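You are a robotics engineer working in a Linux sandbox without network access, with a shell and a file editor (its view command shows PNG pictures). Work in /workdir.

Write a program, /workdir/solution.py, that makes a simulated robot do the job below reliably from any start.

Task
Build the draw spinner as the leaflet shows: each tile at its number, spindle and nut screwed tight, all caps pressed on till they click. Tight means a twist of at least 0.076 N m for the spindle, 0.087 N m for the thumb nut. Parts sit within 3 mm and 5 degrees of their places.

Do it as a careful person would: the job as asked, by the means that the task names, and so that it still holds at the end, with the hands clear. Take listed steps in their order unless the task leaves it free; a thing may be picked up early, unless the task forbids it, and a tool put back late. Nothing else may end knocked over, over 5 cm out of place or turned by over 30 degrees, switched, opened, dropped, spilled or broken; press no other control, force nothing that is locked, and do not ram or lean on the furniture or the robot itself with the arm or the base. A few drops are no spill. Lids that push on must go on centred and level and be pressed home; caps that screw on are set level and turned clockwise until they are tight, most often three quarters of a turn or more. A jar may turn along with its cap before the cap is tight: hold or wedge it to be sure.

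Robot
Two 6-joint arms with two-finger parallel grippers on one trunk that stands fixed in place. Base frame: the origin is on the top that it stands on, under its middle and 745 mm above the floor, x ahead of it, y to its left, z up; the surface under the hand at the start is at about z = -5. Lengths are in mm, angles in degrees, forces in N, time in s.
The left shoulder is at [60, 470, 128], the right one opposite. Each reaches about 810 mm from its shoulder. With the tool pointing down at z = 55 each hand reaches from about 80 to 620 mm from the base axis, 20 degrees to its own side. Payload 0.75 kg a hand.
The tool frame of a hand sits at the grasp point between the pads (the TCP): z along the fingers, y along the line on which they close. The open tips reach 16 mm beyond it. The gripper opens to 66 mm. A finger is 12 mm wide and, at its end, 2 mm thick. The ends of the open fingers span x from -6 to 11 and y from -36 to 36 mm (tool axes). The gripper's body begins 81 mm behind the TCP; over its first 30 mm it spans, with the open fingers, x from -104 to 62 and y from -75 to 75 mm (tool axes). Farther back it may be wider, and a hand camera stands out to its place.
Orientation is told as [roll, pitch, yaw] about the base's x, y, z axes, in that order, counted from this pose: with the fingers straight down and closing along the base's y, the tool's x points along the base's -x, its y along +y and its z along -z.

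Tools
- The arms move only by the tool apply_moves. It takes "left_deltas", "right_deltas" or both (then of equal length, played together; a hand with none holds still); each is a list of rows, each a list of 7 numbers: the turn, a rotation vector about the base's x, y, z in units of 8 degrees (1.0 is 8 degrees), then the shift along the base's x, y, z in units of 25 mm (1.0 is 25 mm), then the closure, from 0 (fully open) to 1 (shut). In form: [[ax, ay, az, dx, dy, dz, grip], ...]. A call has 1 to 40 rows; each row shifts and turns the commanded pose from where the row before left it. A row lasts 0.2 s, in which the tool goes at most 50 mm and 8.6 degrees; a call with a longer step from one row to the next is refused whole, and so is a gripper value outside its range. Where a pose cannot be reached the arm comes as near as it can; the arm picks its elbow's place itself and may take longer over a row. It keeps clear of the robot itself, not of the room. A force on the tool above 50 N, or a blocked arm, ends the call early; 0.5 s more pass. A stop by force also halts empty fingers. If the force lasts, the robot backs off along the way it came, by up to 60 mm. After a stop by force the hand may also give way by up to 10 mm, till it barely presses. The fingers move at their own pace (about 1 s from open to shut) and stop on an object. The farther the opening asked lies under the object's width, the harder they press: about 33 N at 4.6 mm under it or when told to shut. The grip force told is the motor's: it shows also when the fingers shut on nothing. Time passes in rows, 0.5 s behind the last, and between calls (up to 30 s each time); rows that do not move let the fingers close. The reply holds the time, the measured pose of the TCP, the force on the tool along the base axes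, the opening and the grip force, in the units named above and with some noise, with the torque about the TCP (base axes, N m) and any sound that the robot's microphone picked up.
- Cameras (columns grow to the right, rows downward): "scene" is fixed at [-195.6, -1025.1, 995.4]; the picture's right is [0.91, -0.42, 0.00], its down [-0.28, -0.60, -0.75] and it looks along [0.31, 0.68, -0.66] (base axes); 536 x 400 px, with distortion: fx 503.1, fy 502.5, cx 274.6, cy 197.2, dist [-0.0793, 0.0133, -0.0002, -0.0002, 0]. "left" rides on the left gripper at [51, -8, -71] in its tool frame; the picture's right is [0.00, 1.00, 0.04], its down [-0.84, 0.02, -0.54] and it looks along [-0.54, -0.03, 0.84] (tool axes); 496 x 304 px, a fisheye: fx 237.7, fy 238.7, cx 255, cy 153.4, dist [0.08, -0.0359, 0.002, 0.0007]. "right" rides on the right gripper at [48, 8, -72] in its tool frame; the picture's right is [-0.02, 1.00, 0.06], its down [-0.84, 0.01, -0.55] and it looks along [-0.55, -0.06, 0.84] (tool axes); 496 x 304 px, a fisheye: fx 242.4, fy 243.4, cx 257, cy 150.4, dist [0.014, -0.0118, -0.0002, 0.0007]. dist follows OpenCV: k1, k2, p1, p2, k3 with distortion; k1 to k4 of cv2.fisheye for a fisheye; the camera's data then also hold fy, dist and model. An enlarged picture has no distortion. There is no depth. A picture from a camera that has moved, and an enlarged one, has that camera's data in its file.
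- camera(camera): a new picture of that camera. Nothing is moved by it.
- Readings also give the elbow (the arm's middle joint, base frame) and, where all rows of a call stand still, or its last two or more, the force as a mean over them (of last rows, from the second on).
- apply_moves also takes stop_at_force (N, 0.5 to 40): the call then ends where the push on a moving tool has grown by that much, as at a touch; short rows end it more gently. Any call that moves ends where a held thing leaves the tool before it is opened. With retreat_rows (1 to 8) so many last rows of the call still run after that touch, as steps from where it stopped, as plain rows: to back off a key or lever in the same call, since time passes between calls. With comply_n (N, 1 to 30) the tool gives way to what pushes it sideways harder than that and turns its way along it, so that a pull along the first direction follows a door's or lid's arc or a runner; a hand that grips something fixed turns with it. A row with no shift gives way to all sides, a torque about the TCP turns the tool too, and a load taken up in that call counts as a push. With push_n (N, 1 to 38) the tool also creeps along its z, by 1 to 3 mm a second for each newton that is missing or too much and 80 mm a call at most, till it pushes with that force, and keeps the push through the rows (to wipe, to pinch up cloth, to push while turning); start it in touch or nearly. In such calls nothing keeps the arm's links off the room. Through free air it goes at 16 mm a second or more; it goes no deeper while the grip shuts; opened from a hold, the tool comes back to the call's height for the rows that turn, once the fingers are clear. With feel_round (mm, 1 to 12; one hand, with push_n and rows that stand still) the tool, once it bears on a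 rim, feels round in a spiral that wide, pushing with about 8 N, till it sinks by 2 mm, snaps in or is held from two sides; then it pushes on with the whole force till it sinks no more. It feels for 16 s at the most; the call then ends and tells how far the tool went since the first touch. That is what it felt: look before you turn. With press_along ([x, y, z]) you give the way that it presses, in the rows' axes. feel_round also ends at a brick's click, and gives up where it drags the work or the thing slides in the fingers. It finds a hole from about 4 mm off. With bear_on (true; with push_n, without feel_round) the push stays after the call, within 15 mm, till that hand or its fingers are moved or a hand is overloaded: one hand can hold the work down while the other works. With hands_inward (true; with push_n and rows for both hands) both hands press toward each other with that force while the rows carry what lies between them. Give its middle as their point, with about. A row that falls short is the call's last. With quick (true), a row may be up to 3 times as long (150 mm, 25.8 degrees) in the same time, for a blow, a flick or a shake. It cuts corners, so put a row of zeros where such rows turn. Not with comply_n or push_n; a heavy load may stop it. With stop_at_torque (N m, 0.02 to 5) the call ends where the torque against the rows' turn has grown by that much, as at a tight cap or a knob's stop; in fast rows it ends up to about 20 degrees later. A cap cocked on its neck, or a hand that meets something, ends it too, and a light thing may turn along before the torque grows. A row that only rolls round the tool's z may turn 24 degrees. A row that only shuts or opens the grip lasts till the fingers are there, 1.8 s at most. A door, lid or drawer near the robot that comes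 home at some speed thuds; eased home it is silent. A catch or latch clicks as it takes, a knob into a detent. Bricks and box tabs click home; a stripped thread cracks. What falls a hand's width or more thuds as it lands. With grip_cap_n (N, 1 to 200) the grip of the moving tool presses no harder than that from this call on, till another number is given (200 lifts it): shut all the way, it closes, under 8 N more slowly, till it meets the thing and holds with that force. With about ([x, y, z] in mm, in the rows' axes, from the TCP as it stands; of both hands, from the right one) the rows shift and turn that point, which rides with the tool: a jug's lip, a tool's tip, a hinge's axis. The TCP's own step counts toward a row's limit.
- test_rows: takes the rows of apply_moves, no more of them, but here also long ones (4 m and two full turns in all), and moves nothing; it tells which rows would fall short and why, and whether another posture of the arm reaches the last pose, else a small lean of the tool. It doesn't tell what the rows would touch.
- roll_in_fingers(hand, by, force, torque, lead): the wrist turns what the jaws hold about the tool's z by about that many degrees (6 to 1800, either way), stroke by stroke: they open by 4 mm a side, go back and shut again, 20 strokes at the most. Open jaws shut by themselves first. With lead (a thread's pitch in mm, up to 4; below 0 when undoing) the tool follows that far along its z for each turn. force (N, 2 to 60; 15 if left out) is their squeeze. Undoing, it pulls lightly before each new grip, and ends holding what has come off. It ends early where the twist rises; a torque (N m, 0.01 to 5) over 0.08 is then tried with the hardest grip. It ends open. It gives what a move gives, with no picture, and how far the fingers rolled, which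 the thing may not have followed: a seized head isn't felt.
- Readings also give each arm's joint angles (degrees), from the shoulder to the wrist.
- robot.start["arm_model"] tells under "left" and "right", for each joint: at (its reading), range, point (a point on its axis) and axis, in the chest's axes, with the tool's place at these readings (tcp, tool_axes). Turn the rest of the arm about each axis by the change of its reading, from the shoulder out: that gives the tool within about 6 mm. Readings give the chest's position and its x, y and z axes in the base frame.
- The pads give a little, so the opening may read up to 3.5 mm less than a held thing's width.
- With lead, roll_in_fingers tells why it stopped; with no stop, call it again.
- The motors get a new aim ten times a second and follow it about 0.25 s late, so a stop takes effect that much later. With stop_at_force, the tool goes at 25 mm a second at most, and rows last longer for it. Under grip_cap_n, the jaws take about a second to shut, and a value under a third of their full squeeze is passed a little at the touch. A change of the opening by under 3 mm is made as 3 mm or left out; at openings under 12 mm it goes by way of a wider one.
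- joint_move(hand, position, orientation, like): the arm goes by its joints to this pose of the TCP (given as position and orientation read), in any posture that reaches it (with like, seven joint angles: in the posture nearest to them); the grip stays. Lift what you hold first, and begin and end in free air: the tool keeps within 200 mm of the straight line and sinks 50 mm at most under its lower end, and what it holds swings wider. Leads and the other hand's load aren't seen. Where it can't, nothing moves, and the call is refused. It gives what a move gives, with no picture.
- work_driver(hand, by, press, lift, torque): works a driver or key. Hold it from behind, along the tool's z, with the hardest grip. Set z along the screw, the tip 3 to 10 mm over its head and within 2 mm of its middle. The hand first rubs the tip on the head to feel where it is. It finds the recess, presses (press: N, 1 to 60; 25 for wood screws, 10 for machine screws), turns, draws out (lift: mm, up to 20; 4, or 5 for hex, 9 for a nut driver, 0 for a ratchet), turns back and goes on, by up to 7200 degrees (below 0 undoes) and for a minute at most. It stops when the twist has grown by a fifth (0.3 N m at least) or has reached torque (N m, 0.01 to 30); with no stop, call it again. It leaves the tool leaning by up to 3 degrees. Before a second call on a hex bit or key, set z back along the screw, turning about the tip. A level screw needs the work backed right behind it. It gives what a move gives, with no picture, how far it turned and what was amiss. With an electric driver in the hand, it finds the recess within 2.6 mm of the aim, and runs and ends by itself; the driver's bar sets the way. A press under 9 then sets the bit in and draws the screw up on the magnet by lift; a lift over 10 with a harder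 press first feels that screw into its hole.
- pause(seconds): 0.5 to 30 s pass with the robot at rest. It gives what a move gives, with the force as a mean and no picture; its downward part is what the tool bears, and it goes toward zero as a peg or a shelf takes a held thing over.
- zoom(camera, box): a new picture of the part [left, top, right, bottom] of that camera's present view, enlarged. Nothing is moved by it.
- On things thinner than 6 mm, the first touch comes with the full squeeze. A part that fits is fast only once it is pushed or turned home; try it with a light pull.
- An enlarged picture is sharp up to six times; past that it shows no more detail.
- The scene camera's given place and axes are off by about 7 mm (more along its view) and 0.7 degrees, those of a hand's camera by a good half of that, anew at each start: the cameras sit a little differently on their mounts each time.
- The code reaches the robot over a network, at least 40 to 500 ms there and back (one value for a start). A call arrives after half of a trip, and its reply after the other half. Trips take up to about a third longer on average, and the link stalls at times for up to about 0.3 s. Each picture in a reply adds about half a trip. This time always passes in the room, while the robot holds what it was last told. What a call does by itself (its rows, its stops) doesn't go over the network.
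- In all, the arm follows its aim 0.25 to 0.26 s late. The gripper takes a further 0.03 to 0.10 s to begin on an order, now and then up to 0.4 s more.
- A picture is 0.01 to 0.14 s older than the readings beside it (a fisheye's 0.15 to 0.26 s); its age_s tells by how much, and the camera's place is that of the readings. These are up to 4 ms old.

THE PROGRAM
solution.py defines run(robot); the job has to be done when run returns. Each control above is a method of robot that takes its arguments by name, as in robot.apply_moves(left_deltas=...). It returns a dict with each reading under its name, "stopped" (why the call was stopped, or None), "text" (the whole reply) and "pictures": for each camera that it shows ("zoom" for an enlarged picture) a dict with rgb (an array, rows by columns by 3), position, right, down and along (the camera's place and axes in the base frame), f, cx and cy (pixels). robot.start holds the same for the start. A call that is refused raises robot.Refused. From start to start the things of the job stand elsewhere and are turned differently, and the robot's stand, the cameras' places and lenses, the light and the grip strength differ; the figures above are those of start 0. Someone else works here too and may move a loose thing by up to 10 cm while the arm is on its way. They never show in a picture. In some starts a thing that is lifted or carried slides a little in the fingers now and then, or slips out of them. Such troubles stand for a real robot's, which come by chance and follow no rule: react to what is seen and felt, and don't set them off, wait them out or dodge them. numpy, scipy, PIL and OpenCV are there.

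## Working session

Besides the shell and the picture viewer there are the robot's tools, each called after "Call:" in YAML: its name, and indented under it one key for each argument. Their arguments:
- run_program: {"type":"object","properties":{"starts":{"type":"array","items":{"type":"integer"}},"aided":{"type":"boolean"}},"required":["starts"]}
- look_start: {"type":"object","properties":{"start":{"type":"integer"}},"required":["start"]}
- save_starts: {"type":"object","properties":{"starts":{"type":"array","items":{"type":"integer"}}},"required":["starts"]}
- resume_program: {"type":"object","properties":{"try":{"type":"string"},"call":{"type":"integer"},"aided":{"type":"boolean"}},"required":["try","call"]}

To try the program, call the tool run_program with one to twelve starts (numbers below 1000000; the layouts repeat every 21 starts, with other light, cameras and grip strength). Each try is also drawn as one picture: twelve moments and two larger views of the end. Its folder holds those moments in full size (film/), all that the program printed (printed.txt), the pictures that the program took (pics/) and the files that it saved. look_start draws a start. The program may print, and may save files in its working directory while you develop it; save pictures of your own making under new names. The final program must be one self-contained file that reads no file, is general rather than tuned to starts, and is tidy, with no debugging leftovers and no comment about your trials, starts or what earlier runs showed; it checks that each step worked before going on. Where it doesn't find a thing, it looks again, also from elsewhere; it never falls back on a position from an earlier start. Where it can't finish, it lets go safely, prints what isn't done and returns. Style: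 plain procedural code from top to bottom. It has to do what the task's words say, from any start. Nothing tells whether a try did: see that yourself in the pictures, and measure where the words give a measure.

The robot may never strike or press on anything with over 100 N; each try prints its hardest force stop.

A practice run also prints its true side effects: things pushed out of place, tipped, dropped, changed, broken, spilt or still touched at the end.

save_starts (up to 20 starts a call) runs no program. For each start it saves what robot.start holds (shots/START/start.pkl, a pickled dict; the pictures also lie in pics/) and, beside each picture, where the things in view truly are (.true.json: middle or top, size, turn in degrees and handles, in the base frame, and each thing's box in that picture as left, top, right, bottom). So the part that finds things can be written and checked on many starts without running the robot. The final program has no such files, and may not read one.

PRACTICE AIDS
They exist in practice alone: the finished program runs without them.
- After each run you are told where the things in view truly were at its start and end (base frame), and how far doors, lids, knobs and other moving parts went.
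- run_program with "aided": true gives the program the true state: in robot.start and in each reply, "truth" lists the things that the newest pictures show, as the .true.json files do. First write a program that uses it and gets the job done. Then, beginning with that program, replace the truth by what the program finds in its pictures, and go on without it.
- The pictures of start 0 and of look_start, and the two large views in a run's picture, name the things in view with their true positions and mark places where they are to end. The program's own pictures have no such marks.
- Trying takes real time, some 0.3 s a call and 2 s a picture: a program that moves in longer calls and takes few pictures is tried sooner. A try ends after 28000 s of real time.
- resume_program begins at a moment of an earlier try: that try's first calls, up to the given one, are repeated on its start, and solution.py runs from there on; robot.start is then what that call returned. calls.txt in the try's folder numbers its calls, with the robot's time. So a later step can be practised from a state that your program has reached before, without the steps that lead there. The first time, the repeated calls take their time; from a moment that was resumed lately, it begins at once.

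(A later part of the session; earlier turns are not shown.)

```bash
cd /workdir && ls src dev && wc -l src/* && cat dev/mk.sh dev/ed.py && cat src/00_head.py src/10_kin.py src/20_move.py
```

```text
dev:
a1.py
a2.py
a3.py
a4.py
a5.py
a6.py
b1.py
b2.py
b3.py
c0.py
c1.py
c2.py
c3.py
c4.py
c5.py
c6.py
c7.py
c8.py
c9.py
d1.py
d2.py
d3.py
d4.py
d5.py
e1.py
e2.py
e3.py
e4.py
e5.py
e6.py
e7.py
ed.py
ex1.py
ex2.py
ex3.py
ex4.py
ex5.py
ex6.py
ex6a.py
ex6b.py
ex7.py
ex7b.py
ex7c.py
ex7d.py
ex7e.py
ex8.py
ex9.py
ex_common.py
grid.py
kin0.py
lib.py
mk.sh
mont.py
n1.py
out
p1.py
rec.py
src_old1
st.py
tail.py
tr.py
truths.py
util.py
v1.py
v2.py

src:
00_head.py
10_kin.py
20_move.py
30_see.py
40_base.py
45_cal.py
47_leaflet.py
50_parts.py
60_plan.py
70_hold.py
80_mount.py
90_run.py
   15 src/00_head.py
  139 src/10_kin.py
  136 src/20_move.py
  208 src/30_see.py
  101 src/40_base.py
   68 src/45_cal.py
   28 src/47_leaflet.py
  264 src/50_parts.py
  236 src/60_plan.py
  213 src/70_hold.py
  153 src/80_mount.py
   94 src/90_run.py
 1655 total
#!/bin/sh
# usage: dev/mk.sh [extra files...]  -> builds solution.py
cd /workdir; cat src/*.py "$@" > solution.py; python3 -m py_compile solution.py && wc -l solution.py
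def sub(f,a,b):
    f='/workdir/src/'+f if '/' not in f else f
    import glob; f=glob.glob(f+'*')[0]
    s=open(f).read(); assert s.count(a)==1,(f,s.count(a),a); open(f,'w').write(s.replace(a,b))
def cut(f,a,z,b):
    "replace from a up to (not including) z"
    import glob; f=glob.glob('/workdir/src/'+f+'*')[0]
    s=open(f).read(); i=s.index(a); j=s.index(z,i+1) if z else len(s); open(f,'w').write(s[:i]+b+s[j:])
"""Builds the draw spinner: tiles, stud caps, spindle, bearing, arrow, spacer, thumb nut, end cap.

Lengths are in mm, angles in degrees, forces in N. A pose is a 4 x 4 matrix. A part's frame lies in
the middle of its underside, on the axis of its hole. The base's frame lies in the middle of its
top face, with x toward the number 1.
"""
import functools
import itertools

import cv2
import numpy as np
from scipy import ndimage
from scipy.optimize import least_squares
from scipy.spatial import ConvexHull, cKDTree

# ---------------------------------------------------------------- the arms

HANDS = ("left", "right")
SIDE = {"left": 1, "right": -1}
UPPER_ARM, FOREARM, HAND_LENGTH = 305.9, 300.0, 199.75
FULL_OPENING = 66.0
TIPS = np.array([3.9, 0.0, 16.1])                       # midway between the fingertips, tool frame
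PLAY = np.array([0.27, 0.57, 0.52, 0.16, 0.15, 0.38])   # lag at which each joint breaks loose
STIFFNESS = np.array([0.9, 4.3, 3.9, 0.2, 0.65, 0.18])  # N m for each degree of lag
LIMITS = np.array([[-170, 8.5, 5, -170, 6, -172], [170, 175, 164, 170, 125, 172]])
DOWN = np.diag([-1.0, 1.0, -1.0])
LINK_TO_TOOL = np.array([[0, 0, 1.0], [0, 1, 0], [-1, 0, 0]])

now = {}                                # the newest readings
arms = {hand: {} for hand in HANDS}     # calibration and motor aim of each arm
sounds = []                             # all that the microphone has picked up
table = {}                              # what has been seen on the table


class Trouble(Exception):
    """A step did not work."""


def rot(axis, angle):
    c, s = np.cos(np.radians(angle)), np.sin(np.radians(angle))
    return np.array({"x": [[1, 0, 0], [0, c, -s], [0, s, c]],
                     "y": [[c, 0, s], [0, 1, 0], [-s, 0, c]],
                     "z": [[c, -s, 0], [s, c, 0], [0, 0, 1]]}[axis])


def pose(rotation=np.eye(3), position=(0, 0, 0)):
    result = np.eye(4)
    result[:3, :3], result[:3, 3] = rotation, position
    return result


def shift(x=0.0, y=0.0, z=0.0):
    return pose(position=(x, y, z))


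def yawed(angle):
    return pose(rot("z", angle))


def nudge(x):
    """The pose of a rotation vector followed by a shift."""
    return pose(cv2.Rodrigues(np.radians(np.array(x[:3], float)))[0], x[3:6])


def inverse(frame):
    return pose(frame[:3, :3].T, -frame[:3, :3].T @ frame[:3, 3])


def apply(frame, points):
    return np.asarray(points, float) @ frame[:3, :3].T + frame[:3, 3]


def turn_between(start, end):
    """The rotation vector from one pose to another that is less than a half turn away."""
    m = end[:3, :3] @ start[:3, :3].T
    axis = np.array([m[2, 1] - m[1, 2], m[0, 2] - m[2, 0], m[1, 0] - m[0, 1]]) / 2
    sine = np.linalg.norm(axis) + 1e-12
    return axis / sine * np.degrees(np.arctan2(sine, (np.trace(m) - 1) / 2))


def heading(vector):
    return np.degrees(np.arctan2(vector[1], vector[0]))


def levelled(frame, z):
    """The upright pose at this height that is nearest to a pose."""
    return pose(rot("z", heading(frame[:, 0])), (*frame[:2, 3], z))


def forward(hand, q):
    """The tool pose at these joint angles: waist, shoulder, elbow, forearm, wrist, roll."""
    upper = rot("z", q[0]) @ rot("y", -q[1])
    fore = upper @ rot("y", q[2])
    last = fore @ rot("x", q[3]) @ rot("y", q[4]) @ rot("x", q[5])
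    reach = upper[:, 0] * UPPER_ARM + fore[:, 0] * FOREARM + last[:, 0] * HAND_LENGTH
    return pose(last @ LINK_TO_TOOL, arms[hand]["shoulder"] + reach)


def shoulder_and_elbow(out, up):
    cosine = (out ** 2 + up ** 2 - UPPER_ARM ** 2 - FOREARM ** 2) / (2 * UPPER_ARM * FOREARM)
    bend = np.arccos(np.clip(cosine, -1, 1))
    inner = np.arctan2(FOREARM * np.sin(bend), UPPER_ARM + FOREARM * np.cos(bend))
    return np.degrees(np.arctan2(up, out) + inner), np.degrees(bend)


def backward(hand, tool):
    """The joint angles of a tool pose, with the elbow up."""
    wrist = tool[:3, 3] - tool[:3, 2] * HAND_LENGTH - arms[hand]["shoulder"]
    waist = heading(wrist)
    lift, bend = shoulder_and_elbow(np.hypot(*wrist[:2]), wrist[2])
    m = (rot("z", waist) @ rot("y", bend - lift)).T @ tool[:3, :3] @ LINK_TO_TOOL.T
    return np.array([waist, lift, bend, heading((-m[2, 0], m[1, 0])),
                     np.degrees(np.arccos(np.clip(m[0, 0], -1, 1))), heading((m[0, 2], m[0, 1]))])


def read_pose(hand):
    roll, pitch, yaw = now[hand + "_orientation"]
    return pose(rot("z", yaw) @ rot("y", pitch) @ rot("x", roll) @ DOWN, now[hand + "_position"])


def joints(hand):
    return backward(hand, read_pose(hand))


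def tool_pose(hand, q=None):
    """Where the fingers truly are when the motors read q."""
    q = joints(hand) if q is None else q
    return forward(hand, q + arms[hand]["offsets"]) @ arms[hand]["flange"]


def joints_for(hand, tool):
    """What the motors read when the fingers truly are at this pose."""
    return backward(hand, tool @ inverse(arms[hand]["flange"])) - arms[hand]["offsets"]


def camera_pose(picture):
    u, _, v = np.linalg.svd(np.array([picture["right"], picture["down"], picture["along"]]).T)
    return pose(u @ v, picture["position"])


def set_up(robot):
    now.clear()
    now.update(robot.start)
    table.clear()
    table["parts"] = []
    for hand in HANDS:
        lens = robot.start["pictures"][hand]
        mount = inverse(read_pose(hand)) @ camera_pose(lens)
        shoulder = np.add(now["arm_model"][hand]["point"][1], now["chest position"])
        arms[hand] = dict(shoulder=shoulder, lens=lens, told_mount=mount, mount=mount,
                          flange=np.eye(4), offsets=np.zeros(6), closure=0.0)
        arms[hand].update(aim=joints(hand), drift=np.zeros(6))


# ---------------------------------------------------------------- moving

def joint_path(start, end, count):
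    """Joint angles along which the wrist swings round the shoulder and rises evenly."""
    def polar(q):
        lift, fore = np.radians([q[1], q[1] - q[2]])
        return [q[0], UPPER_ARM * np.cos(lift) + FOREARM * np.cos(fore),
                UPPER_ARM * np.sin(lift) + FOREARM * np.sin(fore), q[3], q[4] + q[2] - q[1], q[5]]

    path = np.linspace(polar(start), polar(end), count + 1)
    path[:, 1], path[:, 2] = shoulder_and_elbow(path[:, 1], path[:, 2])
    path[:, 4] += path[:, 1] - path[:, 2]
    return path.clip(*LIMITS)


def sag(q):
    """How much the arm's own weight makes the joints lag."""
    upper, fore = np.cos(np.radians([q[1], q[1] - q[2]]))
    return np.array([0, 0.73 * upper + 0.56 * fore, -0.58 * fore, 0, 0, 0])


def rows_through(hand, aims):
    tools = [forward(hand, q + sag(q)) for q in [arms[hand]["aim"], *aims]]
    return np.array([(*turn_between(a, b) / 8, *(b - a)[:3, 3] / 25, arms[hand]["closure"])
                     for a, b in zip(tools, tools[1:])])


def take_readings(reply):
    now.update(reply)
    if "heard" in reply:
        sounds.append(str(reply["heard"]))


def set_aim(robot, hand):
    """Gives the motors a known aim near where the hand is. The hand has to be in free air."""
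    aim = joints(hand)
    tool = forward(hand, aim + sag(aim))
    m = tool[:3, :3] @ DOWN
    angles = [heading((m[2, 2], m[2, 1])), -np.degrees(np.arcsin(m[2, 0])), heading(m[:, 0])]
    take_readings(robot.joint_move(hand=hand, position=tool[:3, 3].tolist(), orientation=angles,
                                   like=now[hand + "_joint angles"]))
    arms[hand].update(aim=aim, drift=np.zeros(6))


def drive(robot, hand, aims, **stop):
    """Gives the motors these aims one after the other. Returns False if a wanted stop came."""
    aims = np.clip(aims, *LIMITS)
    rows = rows_through(hand, [*aims, aims[-1]]).tolist()
    for first in range(0, len(rows), 40):
        take_readings(robot.apply_moves(**{hand + "_deltas": rows[first:first + 40]}, **stop))
        if now["stopped"]:
            arms[hand]["aim"] = joints(hand) - sag(joints(hand))
            if stop:
                return False
            raise Trouble(f"the {hand} arm was stopped: {now['stopped']}")
    arms[hand]["aim"] = aims[-1]
    return True


def move(robot, hand, tool, step=35.0):
    """Takes the fingers to a pose through free air, aiming each joint ahead by its play."""
    arm, start, end = arms[hand], joints(hand), joints_for(hand, tool)
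    strain = arm["aim"] - start - np.clip(arm["aim"] - start, -1, 1)
    for count in range(1, 200):
        path = joint_path(start + strain, end, count)
        aims = path[1:] + PLAY * np.clip(np.diff(path, axis=0) * count / 0.1, -1, 1) + arm["drift"]
        turns, shifts = np.linalg.norm(rows_through(hand, aims)[:, :6].reshape(-1, 2, 3), axis=2).T
        if turns.max() < 1.05 and shifts.max() < 1.95 and shifts.mean() < step / 25:
            break
    drive(robot, hand, aims)
    arm["goal"] = tool
    arm["drift"] = np.clip(arm["drift"] + 0.6 * (end - joints(hand)) * (abs(end - start) > 0.5), -1, 1)


def settle(robot, hand, tool, tolerance=0.6):
    """Comes down to a nearby pose until it is met, each joint arriving from the same side."""
    goal = joints_for(hand, tool)
    rise = joints_for(hand, shift(z=5) @ tool) - goal
    ahead = np.where(rise > 0, -PLAY, PLAY)
    aim = goal + ahead + arms[hand]["drift"]
    for gain in (1, 0.6, 0.5, 0.4, 0.4):
        back = rise - 3 * ahead
        drive(robot, hand, [aim + share * back for share in (1, 1, 0.5, 0.25, 0.1, 0)])
        miss = apply(tool_pose(hand), TIPS) - apply(tool, TIPS)
        if np.hypot(*miss[:2]) < tolerance and abs(miss[2]) < 2 * tolerance:
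            break
        aim = aim + gain * np.clip(goal - joints(hand), -1, 1)
    arms[hand]["goal"] = tool


def go_on(robot, hand, tool, step=3.0):
    """Leads the motors on from the last goal to this one, whatever the fingers meet."""
    change = joints_for(hand, tool) - joints_for(hand, arms[hand]["goal"])
    count = int(np.linalg.norm((tool - arms[hand]["goal"])[:3, 3]) / step + abs(change).max() / 6) + 1
    arms[hand]["goal"] = tool
    aim = arms[hand]["aim"]
    drive(robot, hand, joint_path(aim, aim + change, count)[1:])


def lower(robot, hand, tool):
    """Lets the hand sink to a pose or till it rests on something. Returns the height left."""
    asked = (arms[hand]["goal"] - tool)[2, 3]
    while True:
        height = (tool_pose(hand) - tool)[2, 3]
        if height < 1:
            return height
        if height - asked > 7:
            go_on(robot, hand, shift(z=height - 1) @ tool)
            return height
        asked -= np.clip(asked, 2, 8)
        go_on(robot, hand, shift(z=asked) @ tool)


def roll_to(robot, hand, angle, step, **stop):
    """Turns the last joint alone."""
    aim = arms[hand]["aim"]
    count = int(abs(angle - aim[5]) / step) + 1
    return drive(robot, hand, np.linspace(aim, [*aim[:5], angle], count + 1)[1:], **stop)


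def bear_down(robot, hand, q, force):
    """Aims the joints so far past q that the fingertips push straight down with this force."""
    heights = [apply(tool_pose(hand, q + step), TIPS)[2] for step in np.eye(6) * 0.01]
    levers = np.degrees(heights - apply(tool_pose(hand, q), TIPS)[2]) / 0.01 / 1000
    lag = -force * levers / STIFFNESS
    aim = q + lag + np.clip(lag, -PLAY, PLAY)
    count = int(abs(aim - arms[hand]["aim"]).max()) + 3
    drive(robot, hand, np.linspace(arms[hand]["aim"], aim, count + 1)[1:])


def set_fingers(robot, hand, opening):
    closure = float(np.clip(1 - opening / FULL_OPENING, 0, 1))
    if closure != arms[hand]["closure"]:
        arms[hand]["closure"] = closure
        drive(robot, hand, [arms[hand]["aim"]] * 2)
```

```bash
cd /workdir && cat src/70_hold.py src/80_mount.py src/90_run.py
```

```text
# ---------------------------------------------------------------- looking round

# Places of the left hand (x, y, yaw) from which its camera sees its half of the table.
LOOKOUTS = [(280, 430, 0), (460, 440, 0), (460, 270, 0), (330, 130, 0), (250, 260, 0),
            (150, 260, -170), (130, 200, -40)]


def look_around(robot, hand):
    return [look(robot, hand, (side, -0.65), 0.65) for side in (-0.5, 0.5)]


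def survey(robot):
    """Calibrates cameras and arms, and finds the base, the leaflet and the parts."""
    views, ahead, sightings = [], [], []
    for hand in HANDS:
        move(robot, hand, upright_tool(*tool_pose(hand)[:2, 3], 260))
        for x, y, yaw in ((330, 400, 0), (260, 330, -50), (300, 470, -90), (300, 250, 60)):
            move(robot, hand, upright_tool(x, y * SIDE[hand], 240, yaw * SIDE[hand]))
            set_aim(robot, hand)
            if calibrate_camera(robot, hand):
                break
            log('CAMERA CALIBRATION FAILED', hand)  #dev
        else:
            raise Trouble(f"the {hand} camera does not show the fingers")
    for hand, side in SIDE.items():
        for x, y, yaw in LOOKOUTS:
            move(robot, hand, upright_tool(x, y * side, 275 if x > 400 else 250, yaw * side))
            views += look_around(robot, hand)
        move(robot, hand, pose(rot("y", -55) @ DOWN, (330, 170 * side, 270)))
        ahead.append(look(robot, hand, (0, -0.6), 1.0))
        robot.note('leaflet')  #dev
        own = sight_base(robot, hand, spot_base(views, BASE_HEIGHT))
        log('sightings', len(own))  #dev
        move(robot, hand, upright_tool(330, 450 * side, 220))
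        if len(own) < 3:
            raise Trouble("the base cannot be found")
        sightings += own
    calibrate_arms(sightings)
    table["leaflet"] = find_leaflet([locate_view(view) for view in ahead])[1]
    robot.note('cal', arms={h: {k: v for k, v in arms[h].items() if k != 'lens'} for h in HANDS}, table=table); log('BASE', six(table['base']))  #dev
    note_parts([locate_view(view) for view in views + [view for view, _ in sightings]], 0.5)


def lookouts(near):
    """Hands and poses to search from: round a point first, then all over the table."""
    hand = min(HANDS, key=lambda hand: np.linalg.norm(near - arms[hand]["shoulder"]))
    stands = [(hand, near, roll) for roll in (0, 120, -120, 60, -60)]
    stands += [(hand, np.array([x, y * SIDE[hand], 0]), roll * SIDE[hand])
               for roll in (0, 150) for hand in HANDS for x, y, _ in LOOKOUTS]
    for hand, spot, roll in stands:
        yaw = heading(spot - arms[hand]["shoulder"]) + roll
        x, y, _ = spot - 70 * rot("z", yaw)[:, 0]
        tool = raised(hand, upright_tool(x, y, 0, yaw), 200, 570)
        if pose_cost(hand, tool, FULL_OPENING, obstacles(), 0) < 200:
            yield hand, tool


def search(robot, found):
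    """Looks for the missing parts until found() holds."""
    views = []
    for hand, tool in lookouts(table.get("lost", table["base"][:3, 3])):
        make_room(robot, hand)
        travel(robot, hand, tool)
        set_fingers(robot, hand, FULL_OPENING)
        views += look_around(robot, hand)
        robot.note('search'); log('search', hand, tool[:3, 3])  #dev
        note_parts(views[-6:], 0.56)
        if found():
            return
    note_parts(views, 0.42)


def forget(part):
    """Drops a part from the known ones, because it is not where it was thought to be."""
    table["parts"] = [other for other in table["parts"] if other is not part]
    table["lost"] = (tool_pose(part["hand"]) if "hand" in part else part["pose"])[:3, 3]


def look_at_part(robot, hand, kind, frame, margin):
    return look_at(robot, hand, middle_of(kind, frame), np.linalg.norm(size_of(kind)) / 2 + margin)


def look_at_base(robot, hand, hiding):
    """A wide view in which the parts that may hide the base are left out."""
    view = look(robot, hand, (0, -0.5), 1.0)
    for part in hiding:
        frame = view["tool"] @ part["held"] if "hand" in part else part["pose"]
        view["fingers"] |= covered(view, frame, KINDS[part["kind"]]["solids"], 3)
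    return view


def adopt_base(base):
    """Takes a new pose for the base and for all that is mounted on it."""
    base = levelled(base, table["base"][2, 3])
    for part in table["parts"]:
        if "step" in part:
            part["pose"] = base @ inverse(table["base"]) @ part["pose"]
    table["base"] = base


def search_base(robot, hand, part):
    """Finds the base again from high above."""
    for roll in (0, 110, -110):
        yaw = heading(table["base"][:3, 3] - arms[hand]["shoulder"]) + roll
        x, y, z = table["base"][:3, 3] - 40 * rot("z", yaw)[:, 0]
        travel(robot, hand, raised(hand, upright_tool(x, y, 0, yaw), 220, 570), part)
        base = find_base(look_at_base(robot, hand, [part] if part else []), z)
        if base is not None:
            log('BASE AGAIN', six(inverse(table['base']) @ base))  #dev
            return adopt_base(base)
    raise Trouble("the base cannot be found")


# ---------------------------------------------------------------- taking and putting

def holds(part):
    return abs(now[part["hand"] + "_width"] + 1.3 - GRIPS[part["kind"]][1]) < 2.8


def check_hold(robot, part):
    """Looks how the part lies in the fingers, where it may have slid."""
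    hand, kind = part["hand"], part["kind"]
    if not holds(part):
        raise Trouble(f"the {kind} slipped out")
    view = look_at_part(robot, hand, kind, tool_pose(hand) @ part["held"], 9)
    pads, before = view["tool"] @ shift(*TIPS), view["tool"] @ part["held"]
    tilted = [pads @ pose(rot("y", angle)) @ inverse(pads) @ before for angle in range(-12, 13, 3)]
    slides = box(np.arange(-6, 6.1, 0.6), [0], np.arange(-6, 14, 0.6)) @ pads[:3, :3].T
    spread = np.array([1, 3, 0.01 if kind in ROUND else 2, 3, 1, 2])
    fits = [fit_part(view, kind, before, pads, spread / 30, (3, 2)),
            fit_part(view, kind, before, pads, spread, (10, 5, 3, 2)),
            fit_part(view, kind, search_part(view, kind, tilted, slides, 0.5), pads, spread)]
    frame = fits[np.argmax([fit[1] - 0.06 * k for k, fit in enumerate(fits)])][0]
    robot.note('held', kind=kind, pose=frame); log(' held', now[hand + '_width'], six(inverse(pads) @ frame @ inverse(before) @ pads), *[f[1] for f in fits])  #dev
    part["held"] = inverse(view["tool"]) @ frame


def take(robot, part, plan):
    """Looks closely at a part, shuts the fingers on it and sees how they hold it."""
    hand, kind = plan["hand"], part["kind"]
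    grasp = inverse(part["pose"]) @ plan["take"]
    make_room(robot, hand)
    set_fingers(robot, hand, opening_for(kind))
    travel(robot, hand, shift(z=rise_over(kind)) @ plan["take"])
    view = look_at_part(robot, hand, kind, part["pose"], 18)
    frame, matched, _ = follow(view, kind, part["pose"], 8, (-3, 0, 3))
    robot.note('close', kind=kind, pose=frame); log(' close', six(inverse(part['pose']) @ frame), matched, _)  #dev
    if matched < 0.4:
        forget(part)
        raise Trouble(f"the {kind} is no longer where it was")
    part["pose"], tool = frame, frame @ grasp
    move(robot, hand, shift(z=23) @ tool, 15)
    settle(robot, hand, shift(z=18) @ tool, 1.0)
    if lower(robot, hand, tool) > 4:
        raise Trouble(f"the fingers do not get down beside the {kind}")
    log(' at', (tool_pose(hand) - tool)[:3, 3])  #dev
    set_fingers(robot, hand, 0)
    part["hand"] = hand
    if not holds(part):
        raise Trouble(f"the fingers missed the {kind}")
    view = look_at_part(robot, hand, kind, frame, 9)
    poses = [turned(frame, tool[:3, 3], angle) for angle in ([0] if kind in ROUND else (-2, 0, 2))]
    frame = search_part(view, kind, poses, square_grid(5, 0.5), 0.6)
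    frame, matched, _ = fit_part(view, kind, frame, shift(*middle_of(kind, frame)),
                                 [1, 1, 0.01 if kind in ROUND else 3, 3, 3, 0.5])
    robot.note('shut', kind=kind, pose=frame); log(' shut', now[hand + '_width'], now[hand + '_grip_force'], six(inverse(part['pose']) @ frame), matched, _)  #dev
    part["held"] = inverse(view["tool"]) @ frame
    move(robot, hand, shift(z=25) @ tool, 10)


def let_go(robot, part, rise):
    """Opens the fingers and lifts the hand off the part."""
    hand = part.pop("hand")
    tool = tool_pose(hand)
    set_fingers(robot, hand, opening_for(part["kind"]))
    move(robot, hand, shift(z=rise) @ tool, 12)


def set_down(robot, part, place, rests_as):
    """Puts the held part on the table, where it rests as this kind."""
    hand = part["hand"]
    travel(robot, hand, shift(z=25) @ place @ inverse(part["held"]), part)
    check_hold(robot, part)
    tool = place @ inverse(part["held"])
    move(robot, hand, shift(z=12) @ tool, 15)
    lower(robot, hand, shift(z=-3) @ tool)
    frame = tool_pose(hand) @ part["held"]
    if rests_as != part["kind"]:
        frame = frame @ LYING[rests_as]
    log(' down', rests_as, six(frame), table['z'])  #dev
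    part.update(kind=rests_as, pose=levelled(frame, table["z"]), relays=part.get("relays", 0) + 1)
    let_go(robot, part, rise_over(rests_as))


def come_over(robot, hand, local, part=None):
    """Goes to a pose given in the base's frame. Returns the base's pose as seen from there."""
    for _ in range(2):
        q = joints_for(hand, table["base"] @ local)
        if (q != q.clip(*LIMITS)).any():
            raise Trouble("the place is out of reach")
        travel(robot, hand, table["base"] @ local, part)
        if part:
            check_hold(robot, part)
        view = look_at_base(robot, hand, [p for p in table["parts"] if "step" in p or p is part])
        base, counts = fit_base(view, table["base"], (7, 4, 2), (0.3, 0.3, 3, 8, 8, 1))
        robot.note('base', pose=base); log(' base', six(inverse(table['base']) @ base), counts[:, :2].ravel())  #dev
        if (counts[:, 0] > np.maximum(0.5 * counts[:, 1], 12)).all():
            adopt_base(base)
            return base
        search_base(robot, hand, part)
    return table["base"]


# ---------------------------------------------------------------- mounting

# Heights of a part's underside over the base: where it is clear of its stud or the spindle, where
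# its hole meets that, where it comes to rest by itself, and where it ends.
HEIGHTS = {"tile": (33, 22, 0, 0), "stud cap": (33, 22, 15.3, 14), "spindle": (90, 9, 7, 0),
           "bearing": (96, 88, 24, 24), "arrow": (96, 88, 34, 34), "spacer": (96, 88, 54, 54),
           "thumb nut": (96, 88, 72.5, 66), "end cap": (96, 88, 80, 78.5)}
PITCH = 1.25
STROKE = 160    # the roll to either side when screwing
TIGHT = 0.12    # the least twist, in N m beyond the joint's friction, that counts as tight


def put_on(robot, part, target):
    """Lowers the held part over its stud or the spindle until it rests at the target."""
    hand, kind = part["hand"], part["kind"]
    clear, entry, rest, _ = HEIGHTS[kind]
    seat = inverse(table["base"]) @ target
    if kind in SCREWED:
        seat = seat @ yawed(joints_for(hand, target @ inverse(part["held"]))[5] + STROKE)
    for aside in ((0, 0), (0, 0), (1, 0), (-0.5, 0.9), (-0.5, -0.9)):
        base = come_over(robot, hand, shift(z=clear - rest) @ seat @ inverse(part["held"]), part)
        tool = shift(*aside) @ base @ seat @ inverse(part["held"])
        move(robot, hand, shift(z=entry - rest + 7) @ tool, 15)
        settle(robot, hand, shift(z=entry - rest + 2) @ tool)
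        log(' over', (tool_pose(hand) - tool)[:3, 3])  #dev
        lower(robot, hand, shift(z=-2) @ tool)
        check_hold(robot, part)
        off = (tool_pose(hand) @ part["held"] - base @ seat)[:3, 3]
        log(' ON' if off[2] < 3 and np.hypot(*off[:2]) < 3 else ' STUCK', off, now[hand + '_force'])  #dev
        if off[2] < 3 and np.hypot(*off[:2]) < 3:
            part["pose"] = table["base"] @ seat
            return
        move(robot, hand, shift(z=entry - rest + 9) @ tool, 8)
    raise Trouble(f"the {kind} does not go on")


def clicked(part):
    return any("snap" in sound or "click" in sound for sound in sounds[part["sounds"]:])


def plan_press(top):
    """The hand and pose to press on a point with shut fingers, leaning only as the reach needs."""
    options, points = [], obstacles()
    for hand, lean, roll in itertools.product(HANDS, range(0, 31, 3), (90, -90)):
        way = rot("z", heading(top - arms[hand]["shoulder"]))
        tool = (pose(way @ rot("y", -lean) @ rot("z", roll) @ DOWN, top + way[:, 0] * min(lean / 6, 1.4))
                @ shift(*-TIPS))
        cost = (pose_cost(hand, shift(z=10) @ tool, 0, points, 10) + lean ** 2 / 2
                + joint_cost(hand, shift(z=-35) @ tool)
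                + np.linalg.norm(tool_pose(hand)[:3, 3] - top) / 20)
        options.append((cost, hand, tool))
    return min(options, key=lambda option: option[0])[1:]


def press(robot, part):
    """Presses a cap that sits on its stud with the shut fingertips, harder and harder, till it clicks."""
    hand, tool = plan_press(apply(part["pose"], (0, 0, size_of(part["kind"])[2])))
    local = inverse(table["base"]) @ tool
    make_room(robot, hand)
    set_fingers(robot, hand, 0)
    for aside in ((0, 0), (1, 0), (-0.5, 0.9), (-0.5, -0.9)):
        tool = shift(*aside) @ come_over(robot, hand, shift(z=20) @ local) @ local
        move(robot, hand, shift(z=9) @ tool, 15)
        settle(robot, hand, shift(z=4) @ tool)
        lower(robot, hand, shift(z=-5) @ tool)
        q = joints(hand)
        log(' touch', hand, 'lean', np.degrees(np.arccos(-tool[2, 2])), (tool_pose(hand) - tool)[:3, 3], q)  #dev
        for force in (12, 19, 25, 30, 35, 39):
            bear_down(robot, hand, q, force)
            if clicked(part):
                break
        log(' PRESSED' if clicked(part) else ' NO CLICK', force, (tool_pose(hand) - tool)[:3, 3], now[hand + '_force'], joints(hand) - q)  #dev
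        bear_down(robot, hand, q, 0)
        move(robot, hand, shift(z=20) @ tool, 10)
        if clicked(part):
            return
    raise Trouble(f"the {part['kind']} does not click")


def grip_anew(robot, hand, part):
    """Opens, rolls back and shuts again, with the roll joint's axis on that of the part."""
    arm = arms[hand]
    set_fingers(robot, hand, opening_for(part["kind"]))
    x, y, z = grasp_pose(part["kind"], part["pose"], 0, 0)[:3, 3]
    q = backward(hand, upright_tool(x, y, z + arm["flange"][2, 3])) - arm["offsets"]
    drive(robot, hand, [[*(q + arm["drift"])[:5], arm["aim"][5]]])
    roll_to(robot, hand, -STROKE, 23)
    tool = tool_pose(hand, np.r_[q[:5], -STROKE])
    off = (tool_pose(hand) - tool)[:3, 3]
    if np.hypot(*off[:2]) > 2 or abs(off[2]) > 1.5:
        settle(robot, hand, tool, 0.7)
        drive(robot, hand, [joints(hand) + arm["drift"]])
    log('  regrip', off, (tool_pose(hand) - tool)[:3, 3])  #dev
    set_fingers(robot, hand, 0)


def twist(robot, hand, friction):
    """Turns on in small steps. Returns how far the twist rose over the joint's friction."""
    most = 0
    for _ in range(7):
        roll_to(robot, hand, arms[hand]["aim"][5] + 4, 8)
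        most = max(most, now[hand + "_torque"][2] - friction)
        log('  twist', now[hand + '_torque'][2], friction, now[hand + '_width'])  #dev
        if most > 1.6 * TIGHT:
            break
    return most


def screw(robot, hand, part):
    """Turns a part down its thread, stroke by stroke, until it is tight."""
    kind, frictions = part["kind"], []
    clear, _, rest, end = HEIGHTS[kind] + table["base"][2, 3]
    if "hand" not in part:
        local = inverse(table["base"]) @ part["pose"] @ inverse(part["held"])
        move(robot, hand, come_over(robot, hand, shift(z=clear - rest) @ local) @ shift(z=5) @ local, 12)
        part["hand"] = hand
        grip_anew(robot, hand, part)
    for _ in range(14):
        if not holds(part):
            raise Trouble(f"the fingers lost the {kind}")
        start = joints(hand)[5]
        free = roll_to(robot, hand, STROKE, 10, stop_at_torque=TIGHT)
        part["pose"][2, 3] = max(part["pose"][2, 3] - PITCH * (joints(hand)[5] - start) / 360, end)
        log('  stroke', joints(hand)[5] - start, now[hand + '_torque'][2], now[hand + '_force'], now[hand + '_width'], (tool_pose(hand) - table['base'])[:3, 3])  #dev
        if free:
            frictions.append(now[hand + "_torque"][2])
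        else:
            set_fingers(robot, hand, opening_for(kind))
            set_aim(robot, hand)
        grip_anew(robot, hand, part)
        if not free and frictions and twist(robot, hand, np.median(frictions)) > TIGHT:
            part["pose"][2, 3] = end
            return
    raise Trouble(f"the {kind} does not get tight")


def check_seat(robot, hand, part):
    """Looks whether a part sits at its place, if need be from several sides."""
    for roll in (None, 0, 100, -100):
        if roll is not None:
            yaw = heading(part["pose"][:3, 3] - arms[hand]["shoulder"]) + roll
            height = points_on(part)[:, 2].max() - table["z"] + 35
            travel(robot, hand, raised(hand, upright_tool(*part["pose"][:3, 3], yaw), height))
        view = look_at_part(robot, hand, part["kind"], part["pose"], 20)
        frame, matched, _ = follow(view, part["kind"], part["pose"], 2.1)
        off = (frame - part["pose"])[:3, 3]
        robot.note('after', kind=part['kind'], pose=frame); log(' after', off, matched, _)  #dev
        if matched > 0.4 and abs(off).max() < 3:
            return
    forget(part)
    raise Trouble(f"the {part['kind']} is not at its place")


# ---------------------------------------------------------------- the job

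STEPS = ([("tile", number) for number in NUMBERS] + [("stud cap", number) for number in NUMBERS]
         + [(kind, "") for kind in ("spindle", "bearing", "arrow", "spacer", "thumb nut", "end cap")])


def fetch(robot, kind, number):
    """Gets a part into a hand that reaches its place. Returns the part and its pose there."""
    def loose():
        return [part for part in table["parts"] if standing(part["kind"]) == kind
                and "step" not in part and part.get("number", number) == number]

    if not loose():
        search(robot, loose)
    if not loose():
        raise Trouble(f"the {kind} cannot be found")
    clear, _, rest, _ = HEIGHTS[kind]
    seat = table["base"] @ (place_frame(number) @ shift(STUD_CIRCLE) if number else np.eye(4))
    targets = [seat @ shift(z=rest) @ yawed(angle) for angle in range(0, 360, 30 if kind == "arrow" else 360)]
    part = min(loose(), key=lambda part: plan_carry(
        part["kind"], part["pose"], targets, clear - rest, obstacles(without=part), LEANS)["cost"])
    for _ in range(5):
        plan = plan_next(part, targets, clear - rest)
        take(robot, part, plan)
        if "rests_as" not in plan:
            return part, plan["target"]
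        set_down(robot, part, plan["target"], plan["rests_as"])
    raise Trouble(f"the {kind} cannot be handed on")


def mount(robot, step):
    """Does one step of the leaflet, or what is left of it."""
    kind = step[0]
    clear, _, _, end = HEIGHTS[kind]
    part = next((part for part in table["parts"] if part.get("step") == step), None)
    if part is None:
        part, target = fetch(robot, *step)
        part["sounds"] = len(sounds)
        put_on(robot, part, target)
        part.update(step=step, put_by=part["hand"])
    hand = part["put_by"]
    make_room(robot, hand)
    if kind in SCREWED:
        screw(robot, hand, part)
    if "hand" in part:
        let_go(robot, part, max(clear - end, 30))
    check_seat(robot, hand, part)
    if kind.endswith("cap"):
        press(robot, part)


def clear_hands(robot):
    """Lifts both hands off the work and puts back a loose part that one of them holds."""
    for hand in HANDS:
        part = next((part for part in table["parts"] if part.get("hand") == hand), None)
        carrying = part is not None and "step" not in part and holds(part)
        if part and not carrying:
            if "step" not in part:
                forget(part)
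            del part["hand"]
            set_fingers(robot, hand, max(opening_for(part["kind"]), now[hand + "_width"] + 10))
        move(robot, hand, raised(hand, tool_pose(hand), 130), 15)
        set_aim(robot, hand)
        if carrying:
            set_down(robot, part, part["pose"], part["kind"])


def attempt(robot, action, *arguments):
    """Runs an action. If it goes wrong, tells why, frees the hands and returns False."""
    try:
        action(robot, *arguments)
        return True
    except (Trouble, robot.Refused) as reason:
        print(f"{now['time']:.0f} s: {reason}")
        log('TROUBLE', reason, truth(robot, arguments[0]) if action is mount else '')  #dev
        if action is not clear_hands:
            any(attempt(robot, clear_hands) for _ in range(3))
        return False


def run(robot):
    set_up(robot)
    left = list(STEPS)
    if any(attempt(robot, survey) for _ in range(2)):
        while left and any(attempt(robot, mount, left[0]) for _ in range(6)):
            log('DONE', *left[0], now['time'], truth(robot, left[0]))  #dev
            left.pop(0)
        for hand in HANDS:
            attempt(robot, park, hand)
    if left:
        print("Not done:", ", ".join(f"{kind} {number}".strip() for kind, number in left))
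    else:
        print("The spinner is built.")
```

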